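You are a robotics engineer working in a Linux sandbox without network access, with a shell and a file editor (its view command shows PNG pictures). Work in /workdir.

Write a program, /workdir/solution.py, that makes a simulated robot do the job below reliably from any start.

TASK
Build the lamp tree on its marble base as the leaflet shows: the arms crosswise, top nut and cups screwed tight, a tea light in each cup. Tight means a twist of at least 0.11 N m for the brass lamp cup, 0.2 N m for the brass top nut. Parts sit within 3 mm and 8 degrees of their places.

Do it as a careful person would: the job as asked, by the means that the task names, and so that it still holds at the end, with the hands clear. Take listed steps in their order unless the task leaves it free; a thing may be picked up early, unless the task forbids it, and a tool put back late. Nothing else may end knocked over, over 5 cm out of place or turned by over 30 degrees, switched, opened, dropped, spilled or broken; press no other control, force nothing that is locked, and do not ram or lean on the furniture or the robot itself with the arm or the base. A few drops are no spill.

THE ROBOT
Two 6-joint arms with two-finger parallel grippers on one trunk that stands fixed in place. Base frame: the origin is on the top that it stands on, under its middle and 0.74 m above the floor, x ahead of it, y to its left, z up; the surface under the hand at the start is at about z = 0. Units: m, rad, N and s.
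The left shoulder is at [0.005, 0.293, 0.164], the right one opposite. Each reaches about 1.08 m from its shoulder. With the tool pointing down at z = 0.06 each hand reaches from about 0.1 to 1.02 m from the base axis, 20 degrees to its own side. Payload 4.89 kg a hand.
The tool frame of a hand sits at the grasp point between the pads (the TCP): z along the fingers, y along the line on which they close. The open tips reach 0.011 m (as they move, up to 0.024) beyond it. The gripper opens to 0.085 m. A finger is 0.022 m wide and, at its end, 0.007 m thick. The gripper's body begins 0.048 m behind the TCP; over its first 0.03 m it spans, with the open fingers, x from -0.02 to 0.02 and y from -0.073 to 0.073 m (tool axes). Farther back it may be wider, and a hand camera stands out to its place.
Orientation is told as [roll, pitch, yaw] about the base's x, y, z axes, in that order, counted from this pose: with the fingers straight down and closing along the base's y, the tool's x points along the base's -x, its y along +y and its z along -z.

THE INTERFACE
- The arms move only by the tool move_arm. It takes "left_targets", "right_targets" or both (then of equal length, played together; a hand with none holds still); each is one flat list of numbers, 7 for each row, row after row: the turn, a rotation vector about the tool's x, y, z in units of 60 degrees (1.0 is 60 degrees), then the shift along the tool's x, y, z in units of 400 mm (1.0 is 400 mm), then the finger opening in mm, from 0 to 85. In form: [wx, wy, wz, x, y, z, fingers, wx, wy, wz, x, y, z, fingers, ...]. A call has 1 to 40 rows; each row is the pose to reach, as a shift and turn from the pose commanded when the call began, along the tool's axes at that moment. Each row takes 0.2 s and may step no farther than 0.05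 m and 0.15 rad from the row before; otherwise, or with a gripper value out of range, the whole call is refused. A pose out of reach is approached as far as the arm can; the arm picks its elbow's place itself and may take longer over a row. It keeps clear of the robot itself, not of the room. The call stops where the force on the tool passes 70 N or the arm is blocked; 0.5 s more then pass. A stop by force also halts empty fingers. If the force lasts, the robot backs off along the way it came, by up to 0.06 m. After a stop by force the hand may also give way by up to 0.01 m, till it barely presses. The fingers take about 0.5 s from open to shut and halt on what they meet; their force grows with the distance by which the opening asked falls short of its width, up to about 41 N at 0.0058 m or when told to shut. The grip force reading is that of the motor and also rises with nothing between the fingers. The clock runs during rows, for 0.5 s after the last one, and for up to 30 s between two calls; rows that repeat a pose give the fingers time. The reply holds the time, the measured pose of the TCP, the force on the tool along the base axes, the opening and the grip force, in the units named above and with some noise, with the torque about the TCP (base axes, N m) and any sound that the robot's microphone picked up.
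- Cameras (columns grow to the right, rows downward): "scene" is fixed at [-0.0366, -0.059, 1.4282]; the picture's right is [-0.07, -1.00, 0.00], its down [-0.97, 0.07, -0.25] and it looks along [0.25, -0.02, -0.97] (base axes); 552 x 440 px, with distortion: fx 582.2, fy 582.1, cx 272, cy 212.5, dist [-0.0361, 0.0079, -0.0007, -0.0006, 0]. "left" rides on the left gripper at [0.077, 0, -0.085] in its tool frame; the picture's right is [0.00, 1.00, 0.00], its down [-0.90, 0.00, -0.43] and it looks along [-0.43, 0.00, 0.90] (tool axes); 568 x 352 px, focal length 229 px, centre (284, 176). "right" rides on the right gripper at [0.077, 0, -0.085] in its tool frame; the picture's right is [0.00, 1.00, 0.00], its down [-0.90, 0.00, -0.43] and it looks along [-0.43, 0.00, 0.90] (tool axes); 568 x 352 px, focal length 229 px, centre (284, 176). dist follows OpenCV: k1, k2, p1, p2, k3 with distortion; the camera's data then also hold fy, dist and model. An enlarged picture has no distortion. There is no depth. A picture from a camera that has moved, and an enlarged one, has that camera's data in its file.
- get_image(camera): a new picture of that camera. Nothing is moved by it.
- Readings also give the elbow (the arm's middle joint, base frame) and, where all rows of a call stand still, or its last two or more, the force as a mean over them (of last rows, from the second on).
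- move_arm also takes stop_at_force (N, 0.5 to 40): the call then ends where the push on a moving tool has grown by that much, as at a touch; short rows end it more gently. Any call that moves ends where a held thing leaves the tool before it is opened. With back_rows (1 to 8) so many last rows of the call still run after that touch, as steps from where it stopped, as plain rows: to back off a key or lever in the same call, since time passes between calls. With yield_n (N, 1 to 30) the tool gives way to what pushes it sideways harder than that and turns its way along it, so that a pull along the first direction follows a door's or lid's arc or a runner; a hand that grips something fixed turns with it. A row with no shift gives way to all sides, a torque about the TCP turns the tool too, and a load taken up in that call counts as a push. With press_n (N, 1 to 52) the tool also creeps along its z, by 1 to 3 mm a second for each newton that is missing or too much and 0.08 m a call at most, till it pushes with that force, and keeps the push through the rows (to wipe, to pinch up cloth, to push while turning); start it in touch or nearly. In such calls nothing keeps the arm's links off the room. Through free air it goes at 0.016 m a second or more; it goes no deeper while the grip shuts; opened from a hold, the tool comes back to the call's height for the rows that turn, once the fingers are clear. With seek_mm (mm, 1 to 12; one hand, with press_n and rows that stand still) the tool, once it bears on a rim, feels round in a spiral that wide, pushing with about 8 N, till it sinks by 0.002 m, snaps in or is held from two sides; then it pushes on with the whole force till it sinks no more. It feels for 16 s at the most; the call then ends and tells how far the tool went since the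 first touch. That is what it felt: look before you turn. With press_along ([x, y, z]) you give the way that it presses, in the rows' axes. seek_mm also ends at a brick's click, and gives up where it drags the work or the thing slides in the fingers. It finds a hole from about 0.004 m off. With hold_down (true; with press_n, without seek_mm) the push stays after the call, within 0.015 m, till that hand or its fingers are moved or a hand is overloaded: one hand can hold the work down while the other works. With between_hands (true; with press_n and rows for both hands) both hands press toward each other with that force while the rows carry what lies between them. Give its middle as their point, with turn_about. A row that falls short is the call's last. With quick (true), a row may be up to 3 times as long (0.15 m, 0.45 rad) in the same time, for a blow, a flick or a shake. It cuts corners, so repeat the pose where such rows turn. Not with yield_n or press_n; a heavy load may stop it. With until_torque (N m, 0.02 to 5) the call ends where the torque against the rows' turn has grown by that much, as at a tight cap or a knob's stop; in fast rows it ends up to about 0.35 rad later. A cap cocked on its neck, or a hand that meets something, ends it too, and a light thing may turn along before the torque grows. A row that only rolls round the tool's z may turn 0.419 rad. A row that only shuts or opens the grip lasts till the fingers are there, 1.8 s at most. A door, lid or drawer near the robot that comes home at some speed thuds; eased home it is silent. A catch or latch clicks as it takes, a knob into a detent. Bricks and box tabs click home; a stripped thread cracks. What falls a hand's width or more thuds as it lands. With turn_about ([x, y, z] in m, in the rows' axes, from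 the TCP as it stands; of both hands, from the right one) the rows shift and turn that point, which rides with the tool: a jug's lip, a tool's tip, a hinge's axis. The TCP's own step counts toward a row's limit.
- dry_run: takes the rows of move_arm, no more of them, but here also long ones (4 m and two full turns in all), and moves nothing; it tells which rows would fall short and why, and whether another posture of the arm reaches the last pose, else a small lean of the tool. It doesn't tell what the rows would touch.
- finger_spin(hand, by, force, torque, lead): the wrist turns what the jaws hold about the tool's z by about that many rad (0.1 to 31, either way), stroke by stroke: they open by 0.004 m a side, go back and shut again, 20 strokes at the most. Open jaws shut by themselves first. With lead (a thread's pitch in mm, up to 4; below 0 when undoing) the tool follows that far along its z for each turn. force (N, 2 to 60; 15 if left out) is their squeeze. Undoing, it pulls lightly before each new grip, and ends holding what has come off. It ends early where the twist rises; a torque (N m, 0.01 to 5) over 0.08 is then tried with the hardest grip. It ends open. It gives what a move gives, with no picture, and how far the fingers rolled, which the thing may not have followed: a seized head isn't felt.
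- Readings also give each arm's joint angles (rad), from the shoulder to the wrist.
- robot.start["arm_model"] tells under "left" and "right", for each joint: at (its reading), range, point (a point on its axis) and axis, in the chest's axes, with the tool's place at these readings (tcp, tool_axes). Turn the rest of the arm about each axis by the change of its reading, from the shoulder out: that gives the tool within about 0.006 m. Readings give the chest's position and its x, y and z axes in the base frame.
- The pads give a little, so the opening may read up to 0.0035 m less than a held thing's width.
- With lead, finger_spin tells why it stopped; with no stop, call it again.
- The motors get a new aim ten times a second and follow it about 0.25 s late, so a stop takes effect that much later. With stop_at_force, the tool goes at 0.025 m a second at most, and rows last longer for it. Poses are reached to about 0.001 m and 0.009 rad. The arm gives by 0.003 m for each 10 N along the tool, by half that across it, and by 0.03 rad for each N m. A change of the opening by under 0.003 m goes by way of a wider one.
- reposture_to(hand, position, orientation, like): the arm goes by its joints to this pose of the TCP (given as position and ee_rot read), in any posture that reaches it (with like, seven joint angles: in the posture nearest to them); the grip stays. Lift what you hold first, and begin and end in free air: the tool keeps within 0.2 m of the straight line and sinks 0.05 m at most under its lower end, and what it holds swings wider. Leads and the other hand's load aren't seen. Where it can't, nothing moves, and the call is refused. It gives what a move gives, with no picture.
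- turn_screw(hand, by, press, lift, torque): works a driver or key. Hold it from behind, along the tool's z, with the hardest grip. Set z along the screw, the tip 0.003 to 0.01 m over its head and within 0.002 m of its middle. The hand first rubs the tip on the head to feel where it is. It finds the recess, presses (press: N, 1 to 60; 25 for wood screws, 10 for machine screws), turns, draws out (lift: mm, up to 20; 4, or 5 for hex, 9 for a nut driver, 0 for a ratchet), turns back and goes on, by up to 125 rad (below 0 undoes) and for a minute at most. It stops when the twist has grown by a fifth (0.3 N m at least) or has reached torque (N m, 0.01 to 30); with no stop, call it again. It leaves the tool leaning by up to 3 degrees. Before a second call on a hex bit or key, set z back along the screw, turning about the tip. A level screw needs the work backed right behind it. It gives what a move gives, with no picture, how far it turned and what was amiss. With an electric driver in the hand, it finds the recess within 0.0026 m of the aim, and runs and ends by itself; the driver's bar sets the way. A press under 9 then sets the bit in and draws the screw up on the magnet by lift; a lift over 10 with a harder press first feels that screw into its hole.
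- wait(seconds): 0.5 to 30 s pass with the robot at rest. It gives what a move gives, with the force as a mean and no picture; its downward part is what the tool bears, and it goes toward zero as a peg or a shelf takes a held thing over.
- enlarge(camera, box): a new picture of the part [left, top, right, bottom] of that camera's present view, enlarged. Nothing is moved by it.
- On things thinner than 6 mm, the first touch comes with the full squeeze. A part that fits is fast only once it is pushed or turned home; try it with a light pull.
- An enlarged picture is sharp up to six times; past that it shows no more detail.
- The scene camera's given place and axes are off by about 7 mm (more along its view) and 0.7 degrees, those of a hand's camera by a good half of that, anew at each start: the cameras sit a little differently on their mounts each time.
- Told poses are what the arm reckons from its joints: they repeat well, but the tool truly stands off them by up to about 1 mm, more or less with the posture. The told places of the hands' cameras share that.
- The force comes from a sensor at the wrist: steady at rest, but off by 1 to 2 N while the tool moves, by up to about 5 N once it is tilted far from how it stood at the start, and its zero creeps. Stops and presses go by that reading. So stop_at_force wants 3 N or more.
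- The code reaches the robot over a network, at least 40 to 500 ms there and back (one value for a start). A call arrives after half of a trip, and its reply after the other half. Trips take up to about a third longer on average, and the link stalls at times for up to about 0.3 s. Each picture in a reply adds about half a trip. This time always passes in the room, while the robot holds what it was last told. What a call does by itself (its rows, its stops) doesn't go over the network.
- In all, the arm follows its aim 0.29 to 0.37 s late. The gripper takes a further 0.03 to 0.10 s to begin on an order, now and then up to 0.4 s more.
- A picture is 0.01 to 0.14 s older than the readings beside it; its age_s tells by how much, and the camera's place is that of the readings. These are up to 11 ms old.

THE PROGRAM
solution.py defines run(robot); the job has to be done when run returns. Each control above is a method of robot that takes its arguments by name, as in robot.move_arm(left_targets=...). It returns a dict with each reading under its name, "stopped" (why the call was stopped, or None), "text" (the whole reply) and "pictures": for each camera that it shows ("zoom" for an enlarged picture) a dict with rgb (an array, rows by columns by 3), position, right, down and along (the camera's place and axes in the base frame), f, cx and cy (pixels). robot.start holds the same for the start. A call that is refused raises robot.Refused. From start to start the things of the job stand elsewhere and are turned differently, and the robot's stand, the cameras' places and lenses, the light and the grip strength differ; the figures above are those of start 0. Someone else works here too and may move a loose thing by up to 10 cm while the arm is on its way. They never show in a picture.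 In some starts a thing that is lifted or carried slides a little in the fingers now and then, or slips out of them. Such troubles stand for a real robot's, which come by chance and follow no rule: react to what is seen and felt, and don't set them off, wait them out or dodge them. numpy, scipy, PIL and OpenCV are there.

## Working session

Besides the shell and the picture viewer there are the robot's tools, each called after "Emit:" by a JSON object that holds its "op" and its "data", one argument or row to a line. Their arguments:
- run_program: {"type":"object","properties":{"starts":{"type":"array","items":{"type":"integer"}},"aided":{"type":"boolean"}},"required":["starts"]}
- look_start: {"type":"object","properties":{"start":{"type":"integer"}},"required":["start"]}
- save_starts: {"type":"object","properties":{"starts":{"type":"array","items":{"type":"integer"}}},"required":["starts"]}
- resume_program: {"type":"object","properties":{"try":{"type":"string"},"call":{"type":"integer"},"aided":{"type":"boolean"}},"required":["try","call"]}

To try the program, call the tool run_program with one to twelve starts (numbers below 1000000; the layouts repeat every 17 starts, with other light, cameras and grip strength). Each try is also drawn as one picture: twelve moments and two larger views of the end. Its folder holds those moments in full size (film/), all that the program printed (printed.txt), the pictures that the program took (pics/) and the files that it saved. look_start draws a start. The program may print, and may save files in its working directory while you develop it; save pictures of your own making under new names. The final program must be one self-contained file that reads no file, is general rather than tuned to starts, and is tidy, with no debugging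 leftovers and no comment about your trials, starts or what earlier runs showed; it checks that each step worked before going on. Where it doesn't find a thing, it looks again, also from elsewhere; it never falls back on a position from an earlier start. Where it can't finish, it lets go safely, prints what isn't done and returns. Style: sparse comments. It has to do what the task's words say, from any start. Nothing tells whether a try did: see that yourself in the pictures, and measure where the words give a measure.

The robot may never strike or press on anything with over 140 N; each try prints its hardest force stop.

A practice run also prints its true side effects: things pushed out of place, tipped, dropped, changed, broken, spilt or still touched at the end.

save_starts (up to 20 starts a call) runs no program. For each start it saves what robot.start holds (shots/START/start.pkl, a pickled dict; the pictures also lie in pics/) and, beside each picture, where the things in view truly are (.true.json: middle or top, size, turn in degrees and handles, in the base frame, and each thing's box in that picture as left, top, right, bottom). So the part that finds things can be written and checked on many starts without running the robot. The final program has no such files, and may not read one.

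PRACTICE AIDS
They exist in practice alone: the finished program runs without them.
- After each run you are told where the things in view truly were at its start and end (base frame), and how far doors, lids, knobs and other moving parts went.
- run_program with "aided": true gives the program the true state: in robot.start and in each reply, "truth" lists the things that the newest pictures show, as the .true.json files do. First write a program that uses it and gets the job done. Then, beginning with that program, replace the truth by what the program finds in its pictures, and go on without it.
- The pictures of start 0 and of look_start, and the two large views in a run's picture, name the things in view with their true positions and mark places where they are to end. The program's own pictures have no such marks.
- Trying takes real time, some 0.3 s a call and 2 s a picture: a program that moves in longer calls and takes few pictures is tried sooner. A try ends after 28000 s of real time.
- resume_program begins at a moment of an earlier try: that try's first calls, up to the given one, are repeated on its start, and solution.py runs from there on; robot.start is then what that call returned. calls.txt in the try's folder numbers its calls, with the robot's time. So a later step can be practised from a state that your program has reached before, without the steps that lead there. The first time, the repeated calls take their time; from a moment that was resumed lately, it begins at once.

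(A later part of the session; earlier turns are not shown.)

```bash
cd /workdir && wc -l src/*.py && cat src/a_head.py src/b_body.py src/c_parts.py
```

```text
   56 src/a_head.py
   96 src/b_body.py
  159 src/c_parts.py
  129 src/d_plan.py
  255 src/e_sight.py
   99 src/f_find.py
  175 src/g_rig.py
   71 src/h_table.py
   91 src/i_scene.py
   90 src/j_hold.py
  150 src/k_move.py
  190 src/l_handle.py
  320 src/m_build.py
   14 src/z_run.py
 1895 total
"""Builds the lamp tree: red bead, long arm, green bead, short arm, top nut, four cups, four tea lights."""
from collections import namedtuple
from functools import cached_property
from itertools import product

import cv2
import numpy as np
from scipy import ndimage
from scipy.spatial.transform import Rotation

UP = np.array([0.0, 0.0, 1.0])
DOWNWARD = np.diag([-1.0, 1.0, -1.0])
MIRROR = np.array([1.0, -1.0, 1.0])


class Trouble(Exception):
    """A step did not work out."""


class NoWay(Trouble):
    """An arm can't get to a pose."""


def turn(vector):
    return Rotation.from_rotvec(vector).as_matrix()


def turn_vector(matrix):
    return Rotation.from_matrix(matrix).as_rotvec()


def about_z(angle):
    return turn(np.multiply.outer(angle, UP))


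def wrap(angle, period=2 * np.pi):
    return (angle + period / 2) % period - period / 2


def unit(v):
    return v / np.maximum(np.linalg.norm(v, axis=-1, keepdims=True), 1e-12)


def heading(frame):
    return np.arctan2(frame[1, 0], frame[0, 0])


def tool_frame(yaw, tilt):
    """A negative tilt leans the hand away from its camera, which brings the camera over the fingers."""
    return about_z(yaw) @ turn(np.multiply.outer(tilt, [0.0, -1.0, 0.0])) @ DOWNWARD


def yaw_and_tilt(frame):
    yaw = np.arctan2(-frame[0, 1], frame[1, 1])
    ahead = frame[:2, 2] @ [np.cos(yaw), np.sin(yaw)]
    return yaw, np.arctan2(ahead, -frame[2, 2])


# ---------------------------------------------------------------- the robot's body

SHOULDER_OUT, FOREARM_OUT, WRIST_OUT = 0.138, 0.007, 0.134
UPPER_ARM, FOREARM, WRIST_LINK, TOOL_LENGTH = 0.425, 0.392, 0.1, 0.242
MAST = np.array([[0, 0, 0.02, 0.055], [0, 0, 0.06, 0.05], [0.025, 0, 0.1, 0.045], [-0.04, 0, 0.1, 0.045],
                 [-0.09, 0, 0.1, 0.045]] + [[-0.28 * h, 0, 0.11 + h, 0.03] for h in np.arange(0.03, 1.0, 0.035)])


def fingertip(opening):
    """How far the fingertips reach beyond the TCP."""
    return np.sqrt(0.057 ** 2 - (opening / 2 - 0.0055) ** 2) - 0.0323


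def hand_balls(opening):
    """Balls (x, y, z, radius) in the tool frame that cover the gripper and its camera."""
    tip, half = fingertip(opening), opening / 2
    balls = [[0, 0, -0.135, 0.043], [0, 0, -0.1, 0.043], [-0.032, 0, -0.088, 0.022],
             [0.052, 0, -0.103, 0.012], [0.083, 0, -0.098, 0.024], [0, 0, -0.068, 0.023]]
    for s in (-1, 1):
        balls += [[0, s * 0.028, -0.07, 0.024], [0, s * 0.054, -0.066, 0.022],
                  [0, s * (half / 2 + 0.037), tip / 2 - 0.056, 0.018],
                  [0, s * (half + 0.004), tip - 0.05, 0.015], [0, s * (half + 0.02), tip - 0.052, 0.015]]
        balls += [[x, s * (half + 0.004 + 0.1 * back), tip - back, 0.006 + 0.05 * back]
                  for x in (-0.006, 0.006) for back in (0.006, 0.018, 0.03)]
    return np.array(balls)


class Arm:
    """Kinematics of one arm, elbow up and wrist outward; the left arm mirrors the right."""

    def __init__(self, name, start):
        model = start["arm_model"][name]
        self.name = name
        self.flip = MIRROR if name == "left" else np.ones(3)
        self.shoulder = (np.array(model["point"][0]) + [0, 0, start["chest position"][2]]) * self.flip
        self.limits = np.delete(np.array(model["range"]), 2, axis=0)

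    def solve(self, place, frame, margin=0.06):
        """Joint angles for tool poses; NaN where a pose is out of reach or near a limit."""
        frame = frame * self.flip[:, None] * self.flip
        x, z = frame[..., 0], frame[..., 2]
        wrist = place * self.flip - TOOL_LENGTH * z - self.shoulder
        with np.errstate(invalid="ignore"):
            reach = np.sqrt(wrist[..., 0] ** 2 + wrist[..., 1] ** 2 - WRIST_OUT ** 2)
            pan = np.arctan2(wrist[..., 1], wrist[..., 0]) - np.arctan2(WRIST_OUT, reach)
            ahead, inward = self._plane(pan)
            bend = np.arccos(np.sum(z * inward, -1))
            pitch = np.arctan2(-np.sum(z * ahead, -1), -z[..., 2])
            link = np.cos(pitch)[..., None] * ahead - np.sin(pitch)[..., None] * UP
            a, b = reach - WRIST_LINK * np.cos(pitch), wrist[..., 2] + WRIST_LINK * np.sin(pitch)
            elbow = np.arccos((a * a + b * b - UPPER_ARM ** 2 - FOREARM ** 2) / (2 * UPPER_ARM * FOREARM))
            lift = np.arctan2(a, b) - np.arctan2(FOREARM * np.sin(elbow), UPPER_ARM + FOREARM * np.cos(elbow))
            roll = np.arctan2(-np.sum(x * np.cross(z, link), -1), -np.sum(x * link, -1))
            q = np.stack([pan, lift, elbow, lift + elbow - pitch, bend, roll], -1)
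            good = ((q > self.limits[:, 0] + margin) & (q < self.limits[:, 1] - margin)).all(-1)
            good &= (reach > 0.08) & (elbow > 0.25) & (np.sin(bend) > 0.35)
        return np.where(good[..., None], q, np.nan)

    @staticmethod
    def _plane(pan):
        c, s, zero = np.cos(pan), np.sin(pan), np.zeros_like(pan)
        return np.stack([c, s, zero], -1), np.stack([-s, c, zero], -1)

    def link_balls(self, q):
        """Centres (poses, balls, 3) and radii of balls that cover the links, from the foot to the wrist."""
        ahead, inward = self._plane(q[:, 0])

        def slanted(angle):
            return np.sin(angle)[:, None] * ahead + np.cos(angle)[:, None] * UP

        upper, fore = slanted(q[:, 1]), slanted(q[:, 1] + q[:, 2])
        pitch = q[:, 1] + q[:, 2] - q[:, 3]
        link = slanted(pitch + np.pi / 2)
        tool = np.cos(q[:, 4:5]) * inward - np.sin(q[:, 4:5]) * slanted(pitch)
        shoulder = self.shoulder + 0 * ahead
        elbow = shoulder + UPPER_ARM * upper
        knuckle = elbow + FOREARM * fore
        wrist = knuckle + WRIST_OUT * inward
        balls = [(shoulder + h * UP, r) for h, r in ((-0.15, 0.078), (-0.1, 0.066), (-0.05, 0.064), (0.01, 0.068))]
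        balls += [(shoulder + d * inward, r) for d, r in ((0.06, 0.063), (0.11, 0.064), (0.15, 0.07))]
        balls += [(shoulder + SHOULDER_OUT * inward + d * upper, 0.056) for d in np.linspace(0.07, 0.355, 7)]
        balls += [(elbow + d * inward, r) for d, r in ((0.15, 0.07), (0.09, 0.064), (0.03, 0.063))]
        balls += [(elbow + FOREARM_OUT * inward + d * fore, r)
                  for d, r in zip(np.linspace(0.04, 0.35, 9), [0.054, 0.048] + [0.043] * 7)]
        balls += [(knuckle + d * inward, r) for d, r in ((-0.015, 0.05), (0.04, 0.043), (0.085, 0.043))]
        balls += [(wrist + d * link, r) for d, r in ((-0.017, 0.048), (0.025, 0.043), (0.06, 0.043))]
        balls += [(wrist + WRIST_LINK * link + d * tool, r) for d, r in ((-0.017, 0.048), (0.03, 0.043), (0.07, 0.043))]
        return np.stack([c for c, _ in balls], 1) * self.flip, np.array([r for _, r in balls])

    def balls(self, place, frame, opening, q=None):
        """Balls (x, y, z, radius) in the base frame that cover the whole arm."""
        centres, radii = self.link_balls((self.solve(place, frame) if q is None else q)[None])
        tool = hand_balls(opening)
        return np.vstack([np.c_[centres[0], radii], np.c_[place + tool[:, :3] @ frame.T, tool[:, 3]]])


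# ---------------------------------------------------------------- shapes (origin at the middle of the foot)

class Solid:
    """A profile of (distance from the axis, height), swept round a circle or, with half sizes, round a rectangle.

    A hollow one hides nothing; one without spacing shows no edges.
    """

    GRID = 0.0001

    def __init__(self, profile, half=None, at=(0, 0, 0), hollow=False, spacing=0.0013):
        self.profile = profile = np.array(profile, float) / 1000
        self.half, self.at, self.hollow = half and np.array(half) / 1000, np.array(at) / 1000, hollow
        if half:
            signs = np.array([[1, 1], [-1, 1], [-1, -1], [1, -1]])
            flat = signs * (self.half + profile[:, :1, None])
        else:
            angles = np.arange(48) * np.pi / 24
            flat = profile[:, :1, None] * np.c_[np.cos(angles), np.sin(angles)]
        self.rings = self.at + np.dstack([flat, np.broadcast_to(profile[:, 1:], flat.shape[:2])])
        self._list_edges(spacing)
        self.low = profile.min(0) - 3 * self.GRID
        cells = np.round((profile - self.low) / self.GRID).astype(np.int32)
        section = cv2.fillPoly(np.zeros(cells.max(0)[::-1] + 4, np.uint8), [cells], 1)
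        self.section = cv2.erode(section, np.ones((5, 5)), borderValue=0).astype(bool)

    def _list_edges(self, spacing):
        corner = self.rings
        beside = np.roll(corner, -1, 1)
        normal = unit(np.cross(beside[1:] - corner[:-1], corner[1:] - beside[:-1]))
        below, above = np.concatenate([normal[-1:], normal]), np.concatenate([normal, normal[:1]])
        groups = [(corner[1:-1], beside[1:-1], below[1:-1], above[1:-1]), (corner[:-1], corner[1:], np.roll(normal, 1, 1), normal)]
        first, last, one, other = (np.concatenate([group[i].reshape(-1, 3) for group in groups]) for i in range(4))
        ends = np.cumsum(np.linalg.norm(last - first, axis=1))
        marks = np.arange(spacing / 2, ends[-1], spacing) if spacing else np.zeros(0)
        edge = np.searchsorted(ends, marks)
        self.points = last[edge] - (ends[edge] - marks)[:, None] * unit(last - first)[edge]
        self.tangents, self.faces = unit(last - first)[edge], np.stack([one[edge], other[edge]])
        self.crease = (self.faces[0] * self.faces[1]).sum(1) < np.cos(0.6)

    def edges(self, eye):
        """Points and directions of the creases and outlines that face the eye."""
        facing = (self.faces * (eye - self.points)).sum(2) > 0
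        shown = (facing[0] != facing[1]) | (facing[0] & self.crease)
        return self.points[shown], self.tangents[shown]

    def blocks(self, starts, rays):
        """Which of the rays run through the solid."""
        with np.errstate(divide="ignore", invalid="ignore"):
            bounds = (np.array([self.rings.min((0, 1)), self.rings.max((0, 1))])[:, None] - starts) / rays
        enters, leaves = np.maximum(bounds.min(0).max(1), 0.0006), bounds.max(0).min(1)
        crossing = (enters < leaves) & (not self.hollow)
        steps = enters[crossing, None] + (leaves - enters)[crossing, None] * np.linspace(0, 1, 40)
        crossing[crossing] = self.contains(starts[crossing, None] + steps[..., None] * rays[crossing, None]).any(1)
        return crossing

    def contains(self, points):
        x, y, z = np.moveaxis(points - self.at, -1, 0)
        out = np.hypot(x, y) if self.half is None else np.maximum(abs(x) - self.half[0], abs(y) - self.half[1])
        rows, columns = self.section.shape
        row = np.clip((z - self.low[1]) / self.GRID + 0.5, 0, rows - 1).astype(int)
        return self.section[row, np.clip((out - self.low[0]) / self.GRID + 0.5, 6 * (self.low[0] < 0), columns - 1).astype(int)]


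def block(half, height, spacing):
    """A box; sizes in mm. Rounded edges show a little below the true top."""
    return Solid([(-min(half), 0), (0, 0), (0, height), (-min(half), height)], half, spacing=spacing)


def bead(girth, height, neck=12.0, collar=3.5, band=2.0, proud=0.15):
    """A barrel with a collar at each end and a band round its middle; sizes in mm."""
    middle, sag = height / 2, girth - proud - neck
    arc = ((middle - collar) ** 2 + sag ** 2) / (2 * sag)
    belly = [(neck + sag - arc + np.sqrt(arc ** 2 - (z - middle) ** 2), z) for z in np.linspace(collar, middle - band, 6)]
    lower = [(8.8, middle), (8.85, 1.05), (9.9, 0), (13.5, 0), (13.5, collar), *belly, (girth, middle - band)]
    return [Solid(lower + [(r, height - z) for r, z in lower[::-1]])]


def bar(half_length):
    stud = [(0, 15), (2.85, 15), (2.93, 22.2), (2.1, 23.1), (0, 23.1)]
    hole = Solid([(0.3, 14.9), (0, 14.9), (0, 14.85)], (6, 6), hollow=True)
    return [block((half_length + 0.1, 15.1), 14.2, 0.003), hole] + [
        Solid(stud, at=(side * (half_length - 16), 0, 0), spacing=0.0008) for side in (-1, 1)]


SHAPES = {
    "base": [block((65.1, 65.1), 30.5, 0.005),
             Solid([(-5.9, 32), (0, 32), (0, 154.2), (-1.6, 156.2), (-5.9, 156.2)], (5.92, 5.92), spacing=0.0017),
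             Solid([(0, 156.2), (3.9, 156.2), (3.9, 166.8), (3, 168.2), (0, 168.2)], spacing=0.001)],
    "red bead": bead(20.95, 40),
    "green bead": bead(17.9, 55),
    "long arm": bar(116),
    "short arm": bar(84),
    "top nut": [Solid([(0, 0), (13.45, 0), (13.5, 13.8), (6, 19), (8.9, 21.4), (10.15, 24), (10.4, 26.5), (9.9, 29.3), (8.4, 32),
                       (6, 34.1), (2.9, 35.5), (1.25, 45.6), (0, 46)])],
    "cup": [Solid([(0, 0), (12, 0), (12, 10), (22.3, 11), (22.55, 23), (20.75, 23), (20.4, 13), (0, 13)])],
    "tea light": [Solid([(0, 0), (19, 0), (19.05, 17.9), (0, 17.9)], spacing=None)] + [
        Solid([(rim, 17.85), (rim, 17.9), (0, 17.9)], hollow=True) for rim in (18.25, 19.05)],
}

HEIGHT = {kind: max(solid.rings[..., 2].max() for solid in solids) for kind, solids in SHAPES.items()}
WIDTH = {kind: 2 * solids[0].rings[..., 1].max() for kind, solids in SHAPES.items()}
BAR_REACH = {"long arm": 0.116, "short arm": 0.084}
SLAB_HALF, SLAB_TOP, POST_HALF, POST_TOP, TIP_TOP = 0.065, 0.032, 0.006, 0.156, 0.168
BAR_HALF, BAR_TOP, STUD_INSET, CUP_FLOOR = 0.015, 0.015, 0.016, 0.013


def prism(middle, half=(0, 0), yaw=0.0, radius=0.0, low=0.0, high=0.0, slope=0.0):
    """An upright obstacle with rounded corners; with a slope it rises as a wedge along its x."""
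    return [middle[0], middle[1], yaw, half[0], half[1], radius, low, high, slope]


class Part:
    def __init__(self, kind, place, frame=np.eye(3)):
        self.kind, self.place, self.frame = kind, np.array(place, float), np.array(frame, float)

    @property
    def upright(self):
        return self.frame[2, 2] > 0.95

    def copy(self):
        return Part(self.kind, self.place, self.frame)

    def at(self, points):
        return self.place + np.asarray(points, float) @ self.frame.T

    def surroundings(self, margin):
        points = self.at(np.vstack([solid.rings.reshape(-1, 3) for solid in SHAPES[self.kind]]))
        return points[:, None] + margin * np.array([[1, 0, 0], [0, 1, 0], [-1, 0, 0], [0, -1, 0]])

    def balls(self):
        """Balls (x, y, z, radius) in the part's own frame that cover it."""
        if self.kind in BAR_REACH:
            end = BAR_REACH[self.kind] - 0.009
            return np.array([[x, y, 0.009, 0.012] for x in np.linspace(-end, end, 15) for y in (-0.006, 0.006)])
        radius, height = WIDTH[self.kind] / 2, HEIGHT[self.kind]
        if height > 1.2 * radius:
            return np.array([[0, 0, z, radius] for z in (0.75 * radius, height - 0.75 * radius)])
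        ring = np.arange(8) * np.pi / 4
        return np.array([[(radius - 0.01) * np.cos(a), (radius - 0.01) * np.sin(a), height / 2, 0.012] for a in ring])

    def prisms(self):
        z, yaw = self.place[2], heading(self.frame)
        if self.kind == "base":
            return [prism(self.place, (SLAB_HALF, SLAB_HALF), yaw, high=z + SLAB_TOP),
                    prism(self.place, (POST_HALF, POST_HALF), yaw, high=z + TIP_TOP)]
        corners = self.at(np.vstack([solid.rings.reshape(-1, 3) for solid in SHAPES[self.kind][:1]]))
        low, high = corners[:, 2].min(), corners[:, 2].max()
        if self.kind in BAR_REACH:
            studs = [prism(self.stud(side), radius=0.003, low=high, high=high + 0.009) for side in (-1, 1)]
            return [prism(self.place, (BAR_REACH[self.kind], BAR_HALF), yaw, low=low, high=high + 0.001)] + studs
        middle = self.at([0, 0, HEIGHT[self.kind] / 2])
        radius = np.linalg.norm((corners - middle)[:, :2], axis=1).max()
        return [prism(middle, radius=radius, low=low, high=high)]

    def stud(self, side):
        return self.at([side * (BAR_REACH[self.kind] - STUD_INSET), 0, BAR_TOP])
```

```bash
cd /workdir && cat src/d_plan.py src/e_sight.py
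```

```text
# ---------------------------------------------------------------- clearance and routes
# A pose is (x, y, z, yaw, tilt).

def gap_to_prisms(points, prisms):
    x, y, yaw, half_x, half_y, radius, low, high, slope = prisms.T.astype(np.float32)
    dx, dy, z = points[..., 0:1] - x, points[..., 1:2] - y, points[..., 2:3]
    u, v = dx * np.cos(yaw) + dy * np.sin(yaw), dy * np.cos(yaw) - dx * np.sin(yaw)
    flat = np.hypot(np.maximum(abs(u) - half_x, 0), np.maximum(abs(v) - half_y, 0)) - radius
    gap = np.hypot(np.maximum(flat, 0), np.maximum(np.maximum(low - z, z - high), 0))
    over_wedge = np.where(slope > 0, (z - slope * (u + half_x)) / np.hypot(1, slope), 0)
    return np.maximum(gap, over_wedge).min(-1)


def gap_to_balls(points, centres, radii):
    centres = centres.astype(np.float32)
    squares = (points ** 2).sum(-1)[..., None] + (centres ** 2).sum(-1)[..., None, :]
    squares -= 2 * points @ np.swapaxes(centres, -1, -2)
    return (np.sqrt(np.maximum(squares, 0)) - radii.astype(np.float32)).min(-1)


def between(a, b, step=0.015, angle=0.06):
    """Evenly spaced poses after a, up to and including b."""
    a, b = np.asarray(a, float), np.asarray(b, float)
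    count = np.ceil(max(np.linalg.norm(b[:3] - a[:3]) / step, np.linalg.norm(b[3:] - a[3:]) / angle, 1))
    return a + np.outer(np.arange(1, count + 1) / count, b - a)


class Space:
    """What one arm, with given balls at its tool, has to keep clear of."""

    LINK_MARGIN = 0.01

    def __init__(self, arm, tool_balls, prisms, balls, bounds):
        self.arm, self.tool_balls, self.balls, self.bounds = arm, tool_balls, balls, bounds
        self.prisms = np.array(prisms or [prism((9, 9))])
        # The shoulder's housing sweeps low over the table, so a tree near it bars all that lies beyond.
        pans, housing = np.arange(1.5, -3, -0.05), 6
        centres, radii = arm.link_balls(np.outer(pans, [1, 0, 0, 0, 0, 0]))
        barred = gap_to_prisms(centres[:, housing], self.prisms) < radii[housing] + self.LINK_MARGIN + 0.004
        self.least_pan = pans[barred].max(initial=-4)

    def slack(self, poses):
        """The least clearance of each pose; -1 where it is out of reach."""
        poses = np.atleast_2d(poses)
        if len(poses) > 300:
            return np.concatenate([self.slack(poses[i:i + 300]) for i in range(0, len(poses), 300)])
        return self.slack_at(poses[:, :3], tool_frame(poses[:, 3], poses[:, 4]))

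    def slack_at(self, places, frames):
        q = self.arm.solve(places, frames)
        reached = q[:, 0] > self.least_pan
        result = np.full(len(places), -1.0)
        if not reached.any():
            return result
        links, link_radii = self.arm.link_balls(q[reached])
        tool = places[reached, None] + self.tool_balls[:, :3] @ np.swapaxes(frames[reached], 1, 2)
        foot, trunk, wrist = 4, 17, 29
        points = np.concatenate([links[:, foot:], tool], 1).astype(np.float32)
        radii = np.concatenate([link_radii[foot:] + self.LINK_MARGIN, self.tool_balls[:, 3]])
        gap = np.minimum(gap_to_prisms(points, self.prisms), gap_to_balls(points, self.balls[:, :3], self.balls[:, 3]))
        right, left, back = self.bounds
        gap = np.minimum.reduce([gap, points[..., 1] - right, left - points[..., 1], back - points[..., 0]])
        gap = np.minimum(gap, points[..., 2] + np.where(radii < 0.013, 0.015, 0))
        outer = slice(wrist - foot, None)
        gap[:, outer] = np.minimum(gap[:, outer], gap_to_balls(points[:, outer], links[:, :trunk], link_radii[:trunk]))
        hand = slice(len(link_radii) - foot, None)
        gap[:, hand] = np.minimum(gap[:, hand], gap_to_balls(points[:, hand], links[:, :wrist], link_radii[:wrist]))
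        result[reached] = (gap - radii).min(1)
        return result

    def route(self, start, goal, wanted):
        """Corner poses of a way from start to goal that keeps the wanted clearance except near its ends; or None."""
        start, goal = np.array(start, float), np.array(goal, float)
        first, last = self.slack([start, goal])
        first = 0 if first == -1 else first
        if last < min(0, first) - 0.002:
            return None
        joints = [self.arm.solve(pose[:3], tool_frame(*pose[3:]), margin=-1) for pose in (start, goal)]
        unwinding = np.nan_to_num((joints[1] - joints[0]) @ [1, 0, 0, 0, 0, -1]) * self.arm.flip[1]
        goal[3] = start[3] + unwinding + wrap(goal[3] - start[3] - unwinding)

        def free_share(a, b):
            poses = between(a, b)
            need = np.minimum.reduce([np.full(len(poses), wanted)] + [
                slack - 0.002 + 0.12 * np.linalg.norm(poses[:, :3] - end[:3], axis=1)
                for slack, end in ((first, start), (last, goal))])
            return np.logical_and.accumulate(self.slack(poses) >= need).mean()

        def lifted(pose, z):
            return np.r_[pose[:2], max(pose[2], z), pose[3:]]

        for z in (0, 0.1, 0.15, 0.2, 0.25, 0.3, 0.36):
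            corners = [start, lifted(start, z), lifted(goal, z), goal]
            if all(free_share(a, b) == 1 for a, b in zip(corners, corners[1:])):
                return shorten(corners, free_share)
        corners = search_route(start, goal, free_share)
        return shorten(corners, free_share) if corners else None


def shorten(corners, free_share):
    kept, i = [], 0
    while i < len(corners) - 1:
        i = next(j for j in range(len(corners) - 1, i, -1) if j == i + 1 or free_share(corners[i], corners[j]) == 1)
        kept.append(corners[i])
    return kept


def search_route(start, goal, free_share):
    """Grows a random tree from either end until the two meet."""
    random = np.random.default_rng(0)
    scale = np.array([1, 1, 1, 0.08, 0.25])
    low = np.minimum(start, goal) - [0.15, 0.15, 0, 0.7, 0.3]
    high = np.maximum(start, goal) + [0.25, 0.15, 0.15, 0.7, 0.3]
    trees = [[[start]], [[goal]]]

    def grow(tree, aim):
        branch = tree[np.argmin(np.linalg.norm((np.array([branch[-1] for branch in tree]) - aim) * scale, axis=1))]
        share = free_share(branch[-1], aim)
        if share > 0:
            tree.append(branch + [branch[-1] + (aim - branch[-1]) * (share if share == 1 else 0.8 * share)])
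        return share

    for attempt in range(800):
        grown, other = trees[attempt % 2], trees[1 - attempt % 2]
        if grow(grown, random.uniform(low, high)) > 0 and grow(other, grown[-1][-1]) == 1:
            return trees[0][-1] + trees[1][-1][-2::-1]
    return None


# ---------------------------------------------------------------- pictures and edge fitting

def edge_strength(step):
    return step / (step + 0.15)


class Camera:
    """A hand's camera: where it sits in the tool frame, and the colour of the felt as it sees it."""

    def __init__(self, data, tool):
        place, frame = tool
        self.place = frame.T @ (data["position"] - place)
        self.axes = self.told_axes = frame.T @ np.c_[data["right"], data["down"], data["along"]]
        self.f, self.centre = data["f"], np.array([data["cx"], data["cy"]]) - 0.5
        self.size, self.felt = np.array(data["rgb"].shape[1::-1]), None


class View:
    """What a hand's camera sees from one pose, past the balls that cover the robot and past the part it holds."""

    def __init__(self, camera, tool, balls, held):
        self.camera, self.tool, self.held = camera, tool, held
        self.f, self.centre, self.size = camera.f, camera.centre, camera.size
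        self.balls = balls[(balls[:, :3] - self.eye) @ self.axes[:, 2] > balls[:, 3] + 0.005]

    @property
    def eye(self):
        return self.tool[0] + self.tool[1] @ self.camera.place

    @property
    def axes(self):
        return self.tool[1] @ self.camera.axes

    def project(self, points):
        local = (points - self.eye) @ self.axes
        return self.centre + self.f * local[..., :2] / np.maximum(local[..., 2:], 1e-3)

    def scale(self, point):
        return self.f / max((point - self.eye) @ self.axes[:, 2], 1e-3)

    def on_level(self, pixels, z):
        rays = np.concatenate([(pixels - self.centre) / self.f, np.ones_like(pixels[..., :1])], -1) @ self.axes.T
        return self.eye + rays * (z - self.eye[2]) / np.minimum(rays[..., 2:], -1e-3)

    def shows(self, points, parts=()):
        """Which points lie in the picture and are hidden neither by the robot nor by the parts."""
        pixels, rays = self.project(points), unit(self.eye - points)
        shown = ((pixels > 2) & (pixels < self.size - 3)).all(1)
        offsets = self.balls[:, :3] - points[:, None]
        along = np.maximum((offsets * rays[:, None]).sum(2), 0)
        shown &= ((offsets ** 2).sum(2) - along ** 2 > self.balls[:, 3] ** 2).all(1)
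        for part in [*self.held, *parts]:
            for solid in SHAPES[part.kind]:
                shown[shown] = ~solid.blocks((points[shown] - part.place) @ part.frame, rays[shown] @ part.frame)
        return shown


class Picture(View):
    def __init__(self, data, camera, place, balls, held):
        frame = np.c_[data["right"], data["down"], data["along"]] @ camera.told_axes.T
        super().__init__(camera, (place, turn(turn_vector(frame))), balls, held)
        self.f, self.centre = data["f"], np.array([data["cx"], data["cy"]]) - 0.5
        self.rgb = cv2.GaussianBlur(np.asarray(data["rgb"], np.float32), (0, 0), 0.8)
        self.size = np.array(self.rgb.shape[1::-1])

    def sample(self, pixels):
        grid = pixels.astype(np.float32)
        return cv2.remap(self.rgb, grid[..., 0], grid[..., 1], cv2.INTER_LINEAR, borderMode=cv2.BORDER_REPLICATE)

    def blot(self, pieces):
        """A mask of the convex hulls of some sets of points."""
        mask = np.zeros(self.rgb.shape[:2], np.uint8)
        for points in pieces:
            corners = np.clip(self.project(points.reshape(-1, 3)) * 16, -1e6, 1e6).astype(np.int32)
            cv2.fillConvexPoly(mask, cv2.convexHull(corners), 1, cv2.LINE_8, 4)
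        return mask

    def silhouette(self, parts):
        return self.blot(part.at(solid.rings[i:i + 2]) for part in parts for solid in SHAPES[part.kind]
                         for i in range(len(solid.rings) - 1))

    @cached_property
    def robot_mask(self):
        angles = np.arange(16) * np.pi / 8
        sight = unit(self.balls[:, :3] - self.eye)
        across = unit(np.cross(sight, self.axes[:, 1]))
        rims = across[:, None] * np.cos(angles)[:, None] + np.cross(sight, across)[:, None] * np.sin(angles)[:, None]
        return self.blot(self.balls[:, None, :3] + 1.05 * self.balls[:, None, 3:] * rims) > 0

    @cached_property
    def edge_maps(self):
        """The edge strength across each of eight directions."""
        down, right = np.gradient(self.rgb, axis=(0, 1)) / (self.rgb.mean(2, keepdims=True) + 30)
        angles = np.arange(8, dtype=np.float32) * np.pi / 8
        return [edge_strength(2 * np.linalg.norm(right * np.cos(a) + down * np.sin(a), axis=2)) for a in angles]

    def hidden(self, parts=()):
        """A mask of what the robot, its load and the parts cover."""
        return self.robot_mask | grown(self.silhouette([*self.held, *parts]), 2)

    @cached_property
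    def colours(self):
        """For each pixel, the nearest of the known colours; hues count from the felt's."""
        logs = np.log(self.rgb + 6)
        hue = logs[..., [0, 2]] - logs[..., 1:2]
        if self.camera.felt is None:
            greenish = hue[(hue[..., 0] < 0.02) & (hue[..., 1] < -0.08) & (self.rgb[..., 1] > 40)]
            self.camera.felt = np.median(greenish, 0)
            for _ in range(4):
                self.camera.felt = np.median(greenish[np.linalg.norm(greenish - self.camera.felt, axis=1) < 0.1], 0)
        hue = hue - self.camera.felt
        nearest = np.argmin([((hue - np.float32(tone)) ** 2).sum(2) for _, tone in TONES], 0)
        colours = np.array([colour for colour, _ in TONES], np.uint8)[nearest]
        colours[(self.rgb.max(2) < 32) & (colours <= WHITE)] = DARK
        return colours


class Edges:
    """The edges of some parts as one picture should show them."""

    def __init__(self, picture, parts, covers=()):
        self.picture, self.anchor = picture, parts[0]
        points, tangents = [], []
        for part in parts:
            for solid in SHAPES[part.kind]:
                at, along = solid.edges((picture.eye - part.place) @ part.frame)
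                points.append(part.at(at))
                tangents.append(along @ part.frame.T)
        points, tangents = np.vstack(points), np.vstack(tangents)
        shown = picture.shows(points, [*parts, *covers])
        shown &= np.linalg.norm(np.cross(tangents, unit(picture.eye - points)), axis=1) > 0.15
        self.points = (points[shown] - self.anchor.place) @ self.anchor.frame
        self.tangents = tangents[shown] @ self.anchor.frame

    def layout(self):
        """Places, pixels and picture normals of the edge points, and how a shift in space moves the pixels."""
        picture, points = self.picture, self.anchor.at(self.points)
        pixels = picture.project(points)
        along = unit(picture.project(points + 1e-4 * self.tangents @ self.anchor.frame.T) - pixels)
        rates = np.stack([picture.project(points + 1e-5 * axis) - pixels for axis in np.eye(3)], 2) / 1e-5
        return points, pixels, along[:, ::-1] * [1, -1], rates

    def contrast(self, pixels, normals, reach):
        """Offsets along the normals, and the edge strength at each."""
        offsets = np.arange(-np.ceil(reach) - 2, np.ceil(reach) + 2.1, 0.5)
        colours = self.picture.sample(pixels[:, None] + offsets[:, None] * normals[:, None])
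        step = np.linalg.norm(colours[:, 4:] - colours[:, :-4], axis=2) / (colours[:, 2:-2].mean(2) + 30)
        return offsets[2:-2], edge_strength(step)

    def match(self, reach):
        """For each point: its place, the offset of the nearest good edge, the offset's rates and a weight."""
        points, pixels, normals, rates = self.layout()
        rates = np.einsum("ni,nij->nj", normals, rates)
        scale = np.median(np.linalg.norm(rates, axis=1))
        reach = max(reach * scale, 1.5)
        offsets, strength = self.contrast(pixels, normals, reach)
        before, here, after = strength[:, :-2], strength[:, 1:-1], strength[:, 2:]
        merit = here * (here >= before) * (here > after) * np.exp(-(offsets[1:-1] / reach) ** 2)
        pick = np.arange(len(merit)), merit.argmax(1)
        bend = np.minimum(before[pick] - 2 * here[pick] + after[pick], -1e-6)
        found = offsets[1:-1][pick[1]] + np.clip(0.25 * (before[pick] - after[pick]) / bend, -0.25, 0.25)
        noise = np.hypot(0.4, 0.00015 * scale)
        weight = here[pick] ** 2 * (merit[pick] > 0) / (1 + (found / max(noise, reach / 3)) ** 2) ** 2
        return points, found / noise, rates / noise, weight

    def support(self):
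        """The share of the points that lie on an edge of the picture."""
        _, offset, _, weight = self.match(0.0006)
        return np.mean((weight > 0.03) & (abs(offset) < 2))


def search_edges(sights, pivot, reach, axes):
    """The shift and turn, within reach, that brings most edges onto those of the pictures."""
    random, tables = np.random.default_rng(0), []
    for edges in sights:
        points, pixels, normals, rates = (a[::1 + len(a) // 250] for a in edges.layout())
        slopes = np.concatenate([rates @ axes, np.cross((points - pivot)[:, None], rates) @ axes], 2) * reach
        extents = np.sqrt((np.einsum("ni,nij->nj", normals, slopes) ** 2).mean(0))
        direction = np.round(np.arctan2(normals[:, 1], normals[:, 0]) * 8 / np.pi).astype(int) % 8
        tables.append((edges.picture, pixels, direction, slopes, extents))
    best = np.zeros((1, 6))
    for spread, kept in ((1, 25), (0.25, 10), (0.1, 4), (0.03, 1)):
        trials = np.repeat(best, 1500 // len(best), 0)
        trials = np.vstack([best, np.clip(trials + spread * random.uniform(-1, 1, trials.shape), -1, 1)])
        merit = 0
        for picture, pixels, direction, slopes, extents in tables:
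            blur = next(b for b in np.geomspace(0.5, 500, 40) if np.prod(np.maximum(spread * extents / b, 1)) < 300 / len(best) ** 0.5)
            strength = np.stack([cv2.GaussianBlur(layer, (0, 0), blur / 2) for layer in picture.edge_maps])
            at = np.clip(pixels[..., None] + slopes @ trials.T + 0.5, 0, picture.size[:, None] - 1).astype(int)
            merit = merit + strength[direction[:, None], at[:, 1], at[:, 0]].sum(0)
        best = trials[np.argsort(-merit)[:kept]]
    return best[0] * reach


def move_together(parts, shift, spin=(0, 0, 0), pivot=None):
    pivot = parts[0].place if pivot is None else pivot
    for part in parts:
        part.place, part.frame = pivot + shift + turn(spin) @ (part.place - pivot), turn(spin) @ part.frame


def fit(parts, pictures, doubt, covers=(), axes=np.eye(3), pivot=None, camera_doubt=(0,) * 6):
    """Moves the parts, as one body, onto their edges in the pictures; returns how well they then agree (0 to 1).

    doubt tells how far off they may be: three shifts along the axes and three turns about them.
    With camera_doubt the camera's mount is fitted too.
    """
    anchor, camera = parts[0], pictures[0].camera
    pivot = np.zeros(3) if pivot is None else (pivot - anchor.place) @ anchor.frame
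    firmness = 4 / np.maximum(np.r_[doubt, camera_doubt], 1e-7) ** 2
    total = np.zeros(12)

    def look():
        return [edges for edges in (Edges(picture, parts, covers) for picture in pictures) if len(edges.points) > 12]

    sights = look()
    if sights and not any(camera_doubt):
        total[:6] = search_edges(sights, anchor.at(pivot), np.array(doubt), axes)
        move_together(parts, axes @ total[:3], axes @ total[3:6], anchor.at(pivot))
        sights = look()
    if not sights:
        return 0.0
    for width in (0.003, 0.002, 0.0015) * any(camera_doubt) + (0.001, 0.001, 0.0007, 0.0007, 0.0005, 0.0004, 0.0004):
        system, pull = np.diag(firmness), -firmness * total
        for edges in sights:
            points, offset, rates, weight = edges.match(width)
            frame, eye = edges.picture.tool[1], edges.picture.eye
            slopes = np.hstack([rates @ axes, np.cross(points - anchor.at(pivot), rates) @ axes,
                                -rates @ frame, -np.cross(points - eye, rates) @ frame])
            weight = weight * min(1, 200 / len(weight))
            system += slopes.T @ (slopes * weight[:, None])
            pull += slopes.T @ (offset * weight)
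        step = np.linalg.solve(system, pull)
        total += step
        move_together(parts, axes @ step[:3], axes @ step[3:6], anchor.at(pivot))
        camera.place, camera.axes = camera.place + step[6:9], turn(step[9:]) @ camera.axes
    return np.average([edges.support() for edges in sights], weights=[len(edges.points) for edges in sights])


def calibrate(base, pictures):
    """Finds the camera's true mount from pictures of the base at several rolls of the hand."""
    camera, seen = pictures[0].camera, []
    for picture in pictures:
        copy = base.copy()
        fit([copy], [picture], [0.02, 0.02, 0.012, 0, 0, 0.05])
        if fit([copy], [picture], [0.003, 0.003, 0.005, 0.01, 0.01, 0.02]) > 0.5:
            seen.append((picture, copy))
    if len(seen) < 3:
        return 0.0
    system = np.vstack([np.c_[np.eye(3)[:, :2], -picture.tool[1]] for picture, _ in seen])
    answer = np.linalg.lstsq(system, np.concatenate([copy.place for _, copy in seen]), rcond=None)[0]
    camera.place = camera.place + answer[2:]
    base.place, base.frame = np.r_[answer[:2], 0], about_z(heading(seen[0][1].frame))
    return fit([base], [picture for picture, _ in seen], [0.01, 0.01, 0, 0, 0, 0.05], camera_doubt=[0.008] * 3 + [0.01] * 3)
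```

```bash
cd /workdir && cat src/f_find.py src/g_rig.py
```

```text
# ---------------------------------------------------------------- finding things

FELT, WHITE, BRASS, WOOD, RED, GREEN, OTHER, DARK = range(8)
TONES = [(FELT, (0, 0)), (FELT, (-0.1, -0.1)), (WHITE, (0.3, 0.16)), (WOOD, (0.53, -0.22)), (WOOD, (0.75, -0.3)),
         (BRASS, (0.6, -0.9)), (BRASS, (0.3, -0.8)), (RED, (1.5, 0.25)), (GREEN, (-0.6, -0.5)), (OTHER, (-0.2, 0.5))]
COLOUR = {"base": WHITE, "red bead": RED, "green bead": GREEN, "long arm": WOOD, "short arm": WOOD,
          "top nut": BRASS, "cup": BRASS, "tea light": WHITE}


def grown(mask, pixels):
    size = 2 * int(round(pixels)) + 1
    return cv2.dilate(mask.astype(np.uint8), cv2.getStructuringElement(cv2.MORPH_ELLIPSE, (size, size))) > 0


def painted(picture, part):
    """Where the picture should show the part's own colour; sides that mirror the felt or lie in shade don't."""
    if COLOUR[part.kind] not in (WHITE, WOOD):
        return picture.silhouette([part]) > 0
    rings = part.at(SHAPES[part.kind][0].rings)
    return picture.blot([rings[1 if part.frame[2, 2] < -0.5 else 2]]) > 0


def filling(picture, part, hidden):
    """How well the part's outline is filled with its colour (0 to 1); 0 where too little of it shows."""
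    core = painted(picture, part)
    colours = picture.colours[core & ~hidden & (picture.colours != DARK)]
    if len(colours) < max(0.3 * core.sum(), 20):
        return 0.0
    own = np.mean(colours == COLOUR[part.kind])
    return own + 0.7 * min(own, 1 - own - np.mean(colours == FELT))


def likeness(picture, part, hidden):
    """How well the picture's colours agree with the part standing free on the felt (0 to 1)."""
    scale = picture.scale(part.place)
    near = grown(picture.silhouette([part]), max(1, 0.001 * scale))
    ring = picture.colours[grown(near, max(2, 0.004 * scale)) & ~near & ~hidden & (picture.colours != DARK)]
    if not len(ring):
        return 0.0
    return filling(picture, part, hidden) * np.mean(ring != COLOUR[part.kind]) * min(1, 1.6 * np.mean(ring == FELT))


def bare_share(picture, part, hidden):
    """How much felt shows where the part should be."""
    core = ndimage.binary_erosion(painted(picture, part))
    shown = core & ~hidden
    return (picture.colours[shown] == FELT).sum() / max(shown.sum(), 0.3 * core.sum(), 60)


def in_full_view(picture, part, hidden):
    pixels = picture.project(part.at(SHAPES[part.kind][0].rings))
    if not ((pixels > 2) & (pixels < picture.size - 3)).all():
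        return False
    return not (grown(painted(picture, part), 2) & hidden).any()


def guesses(picture, kind, hidden):
    """Rough poses at which the picture's colours suggest a part of this kind."""
    mask = (picture.colours == COLOUR[kind]) & ~hidden
    mask = ndimage.binary_fill_holes(cv2.morphologyEx(mask.astype(np.uint8), cv2.MORPH_CLOSE, np.ones((3, 3))))
    mask = cv2.morphologyEx(mask.astype(np.uint8), cv2.MORPH_OPEN, np.ones((5, 5)))
    solid = SHAPES[kind][0]
    level = max(map(tuple, solid.profile))[1]
    if solid.half is not None:
        for outline in cv2.findContours(mask, cv2.RETR_EXTERNAL, cv2.CHAIN_APPROX_SIMPLE)[0]:
            middle, sides, angle = cv2.minAreaRect(picture.on_level(outline[:, 0].astype(float), level)[:, :2].astype(np.float32))
            if (abs(np.sort(sides) - 2 * np.sort(solid.half)) < 0.026).all():
                yield Part(kind, [*middle, 0], about_z(np.radians(angle + 90 * (sides[1] > sides[0]))))
        return
    depth = cv2.distanceTransform(mask, cv2.DIST_L2, 5)
    peaks = np.argwhere((depth > 2.5) & (depth == ndimage.maximum_filter(depth, 9)))
    taken = []
    for row, column in sorted(peaks, key=lambda peak: -depth[tuple(peak)]):
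        place = picture.on_level(np.array([column, row], float), level)
        size = depth[row, column] / picture.scale(place) / (WIDTH[kind] / 2)
        if 0.6 < size < 1.4 and all(np.linalg.norm(place - other) > 0.6 * WIDTH[kind] for other in taken):
            taken.append(place)
            yield Part(kind, [*place[:2], 0])


def slab_guess(picture, hidden):
    """The base at the place where a square of its size holds most white and is best ringed by felt; or None."""
    cell = 0.003
    steps, near = np.arange(-150, 151) * cell, np.arange(-38, 39) * cell
    points = np.dstack(np.broadcast_arrays(picture.eye[0] + steps[:, None], picture.eye[1] + steps, SLAB_TOP))
    pixels = np.clip(picture.project(points), -9, 9999).astype(np.float32)
    evidence = ((picture.colours == WHITE).astype(np.float32) - (picture.colours == FELT)) * ~hidden
    evidence = cv2.remap(evidence, pixels[..., 0], pixels[..., 1], cv2.INTER_LINEAR)
    yaws, merits = np.arange(0, np.pi / 2, 0.06), []
    for c, s in zip(np.cos(yaws), np.sin(yaws)):
        out = np.maximum(abs(c * near[:, None] + s * near), abs(c * near - s * near[:, None])) - SLAB_HALF
        inside, ring = out < 0, (out > 0) & (out < 0.015)
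        whiteness = cv2.filter2D(evidence, -1, inside / inside.sum(), borderType=cv2.BORDER_CONSTANT)
        frame = cv2.filter2D(evidence, -1, ring / -ring.sum(), borderType=cv2.BORDER_CONSTANT)
        merits.append(np.maximum(whiteness, 0) * np.maximum(frame, 0))
    yaw, row, column = np.unravel_index(np.argmax(merits), np.shape(merits))
    return Part("base", [*points[row, column, :2], 0], about_z(yaws[yaw])) if np.max(merits) > 0.12 else None


# ---------------------------------------------------------------- moving, feeling and looking

HANDS = ("left", "right")
OTHER_HAND = {"left": "right", "right": "left"}
WIDE_OPEN = 0.085
STILL = (np.zeros(3), np.zeros(3))


class Load:
    """A held part, with its pose in the tool frame."""

    def __init__(self, part, hold, tool):
        self.kind, self.hold = part.kind, hold
        self.note(part, tool)

    def note(self, part, tool):
        self.inside = Part(self.kind, tool[1].T @ (part.place - tool[0]), tool[1].T @ part.frame)

    def part(self, tool):
        return Part(self.kind, tool[0] + tool[1] @ self.inside.place, tool[1] @ self.inside.frame)

    def tool_for(self, place, yaw):
        """The tool's place and frame that stand the part upright there."""
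        frame = about_z(yaw) @ self.inside.frame.T
        return place - frame @ self.inside.place, frame

    def balls(self):
        balls = self.inside.balls()
        return np.c_[self.inside.at(balls[:, :3]), balls[:, 3]]


class Hand:
    """One hand's controls in terms of poses."""

    def __init__(self, rig, name):
        self.rig, self.name, self.arm = rig, name, Arm(name, rig.reading)
        self.camera = Camera(rig.reading["pictures"][name], self.tool)
        self.asked, self.load = WIDE_OPEN, None

    @property
    def other(self):
        return self.rig.hands[OTHER_HAND[self.name]]

    def read(self, what):
        return np.array(self.rig.reading[f"{self.name}_{what}"])

    @property
    def tool(self):
        return self.read("position"), Rotation.from_euler("xyz", self.read("ee_rot")).as_matrix() @ DOWNWARD

    @property
    def pose(self):
        place, frame = self.tool
        return np.r_[place, yaw_and_tilt(frame)]

    @property
    def width(self):
        return float(self.read("grip_width"))

    @property
    def rolled(self):
        """The wrist's roll, counted clockwise."""
        return self.read("joint angles")[6] * self.arm.flip[1]

    def grips(self, kind):
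        return -0.004 < self.width - WIDTH[kind] < 0.002

    def balls(self):
        return self.arm.balls(*self.tool, self.width, np.delete(self.read("joint angles"), 2))

    def send(self, steps, **options):
        """Plays rows of (turn, shift) in the tool's axes; tells why they stopped, or None."""
        rows = [[*np.divide(spin, np.pi / 3), *np.divide(shift, 0.4), 1000 * self.asked] for spin, shift in steps]
        stopped = self.rig.move({self.name + "_targets": np.ravel(rows).tolist(), **options})
        if self.load and not self.grips(self.load.kind):
            raise Trouble(f"the {self.load.kind} slipped out of the fingers")
        return stopped

    def go(self, goal, swing):
        """Moves straight to a pose, swinging the yaw about that far."""
        for _ in range(8):
            now, (place, frame) = self.pose, self.tool
            swing += wrap(goal[3] - now[3] - swing)
            poses = between(now, np.r_[goal[:3], now[3] + swing, goal[4]], 0.04, 0.12)
            if self.send([(turn_vector(frame.T @ tool_frame(*p[3:])), frame.T @ (p[:3] - place)) for p in poses[:22]]):
                raise Trouble(f"the {self.name} arm was stopped on its way")
            swing -= poses[:22][-1, 3] - now[3]
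            miss = self.pose - goal
            if len(poses) <= 22 and np.linalg.norm(miss[:3]) < 0.004 and np.abs(wrap(miss[3:])).max() < 0.03:
                return
        raise Trouble(f"the {self.name} arm did not get to its place")

    def shift(self, offset, spin=(0, 0, 0), step=0.02, **options):
        """Shifts and turns the tool, both given in the base frame."""
        frame = self.tool[1]
        count = int(np.clip(np.ceil(max(np.linalg.norm(offset) / step, np.linalg.norm(spin) / 0.12)), 1, 40))
        return self.send([(s * frame.T @ spin, s * frame.T @ offset) for s in np.arange(1, count + 1) / count], **options)

    def align(self, place, frame):
        """A short move, as exact as the arm's smallest steps allow."""
        for _ in range(3):
            self.rig.settle()
            now, facing = self.tool
            spin = turn_vector(frame @ facing.T)
            if abs(place - now).max() < 0.00065 and abs(spin).max() < 0.006:
                return
            if self.shift(place - now, spin):
                raise Trouble(f"the {self.name} arm was stopped on its way")

    def twist(self, angle, axis, lead=0.0, step=0.14, **options):
        """Turns the tool clockwise round an upright axis, sinking by lead for each turn."""
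        place, frame = self.tool
        angles = np.linspace(0, angle, int(np.clip(np.ceil(abs(angle) / step), 1, 40)) + 1)[1:]
        shifts = [axis + about_z(-a) @ (place - axis) - lead * a / (2 * np.pi) * UP - place for a in angles]
        return self.send([(-a * frame[2], frame.T @ shift) for a, shift in zip(angles, shifts)], **options)

    def roll(self, angle):
        angles = np.linspace(0, angle, int(abs(angle) / 0.4) + 2)[1:]
        if self.send([(a * UP, np.zeros(3)) for a in angles]):
            raise Trouble(f"the {self.name} arm was stopped on its way")

    def grip(self, opening):
        if opening != self.asked:
            self.asked = opening
            self.send([STILL])

    def force(self):
        self.rig.settle()
        return self.read("ft_force")

    def torque(self):
        """The torque against a clockwise turn."""
        self.rig.settle()
        return self.read("ft_torque")[2]

    def view(self, pose):
        tool = pose[:3], tool_frame(*pose[3:])
        balls = np.vstack([self.arm.balls(*tool, self.width), self.other.balls(), MAST])
        return View(self.camera, tool, balls, [self.load.part(tool)] if self.load else [])

    def picture(self, points=None):
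        """A picture; with points, enlarged to hold them."""
        self.rig.settle()
        if points is None:
            data = self.rig.robot.get_image(camera=self.name)["pictures"][self.name]
        else:
            view = View(self.camera, self.tool, MAST, [])
            pixels = np.clip(view.project(np.reshape(points, (-1, 3))), 0, view.size)
            half = view.size / 2 * np.clip(((np.ptp(pixels, axis=0) + 6) / view.size).max(), 1 / 6, 1)
            middle = np.clip((pixels.min(0) + pixels.max(0)) / 2, half, view.size - half)
            box = np.round(np.r_[middle - half, middle + half]).astype(int).tolist()
            data = self.rig.robot.enlarge(camera=self.name, box=box)["pictures"]["zoom"]
        balls = np.vstack([self.balls(), self.other.balls(), MAST])
        return Picture(data, self.camera, self.tool[0], balls, [self.load.part(self.tool)] if self.load else [])


class Rig:
    """The robot with its newest readings."""

    def __init__(self, robot):
        self.robot, self.reading, self.settled = robot, robot.start, True
        self.hands = {name: Hand(self, name) for name in HANDS}

    def move(self, arguments):
        try:
            self.reading, self.settled = self.robot.move_arm(**arguments), False
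        except self.robot.Refused as refusal:
            raise Trouble(f"a move was refused ({refusal})") from refusal
        return self.reading["stopped"]

    def settle(self):
        if not self.settled:
            self.reading, self.settled = self.robot.wait(seconds=0.5), True
```

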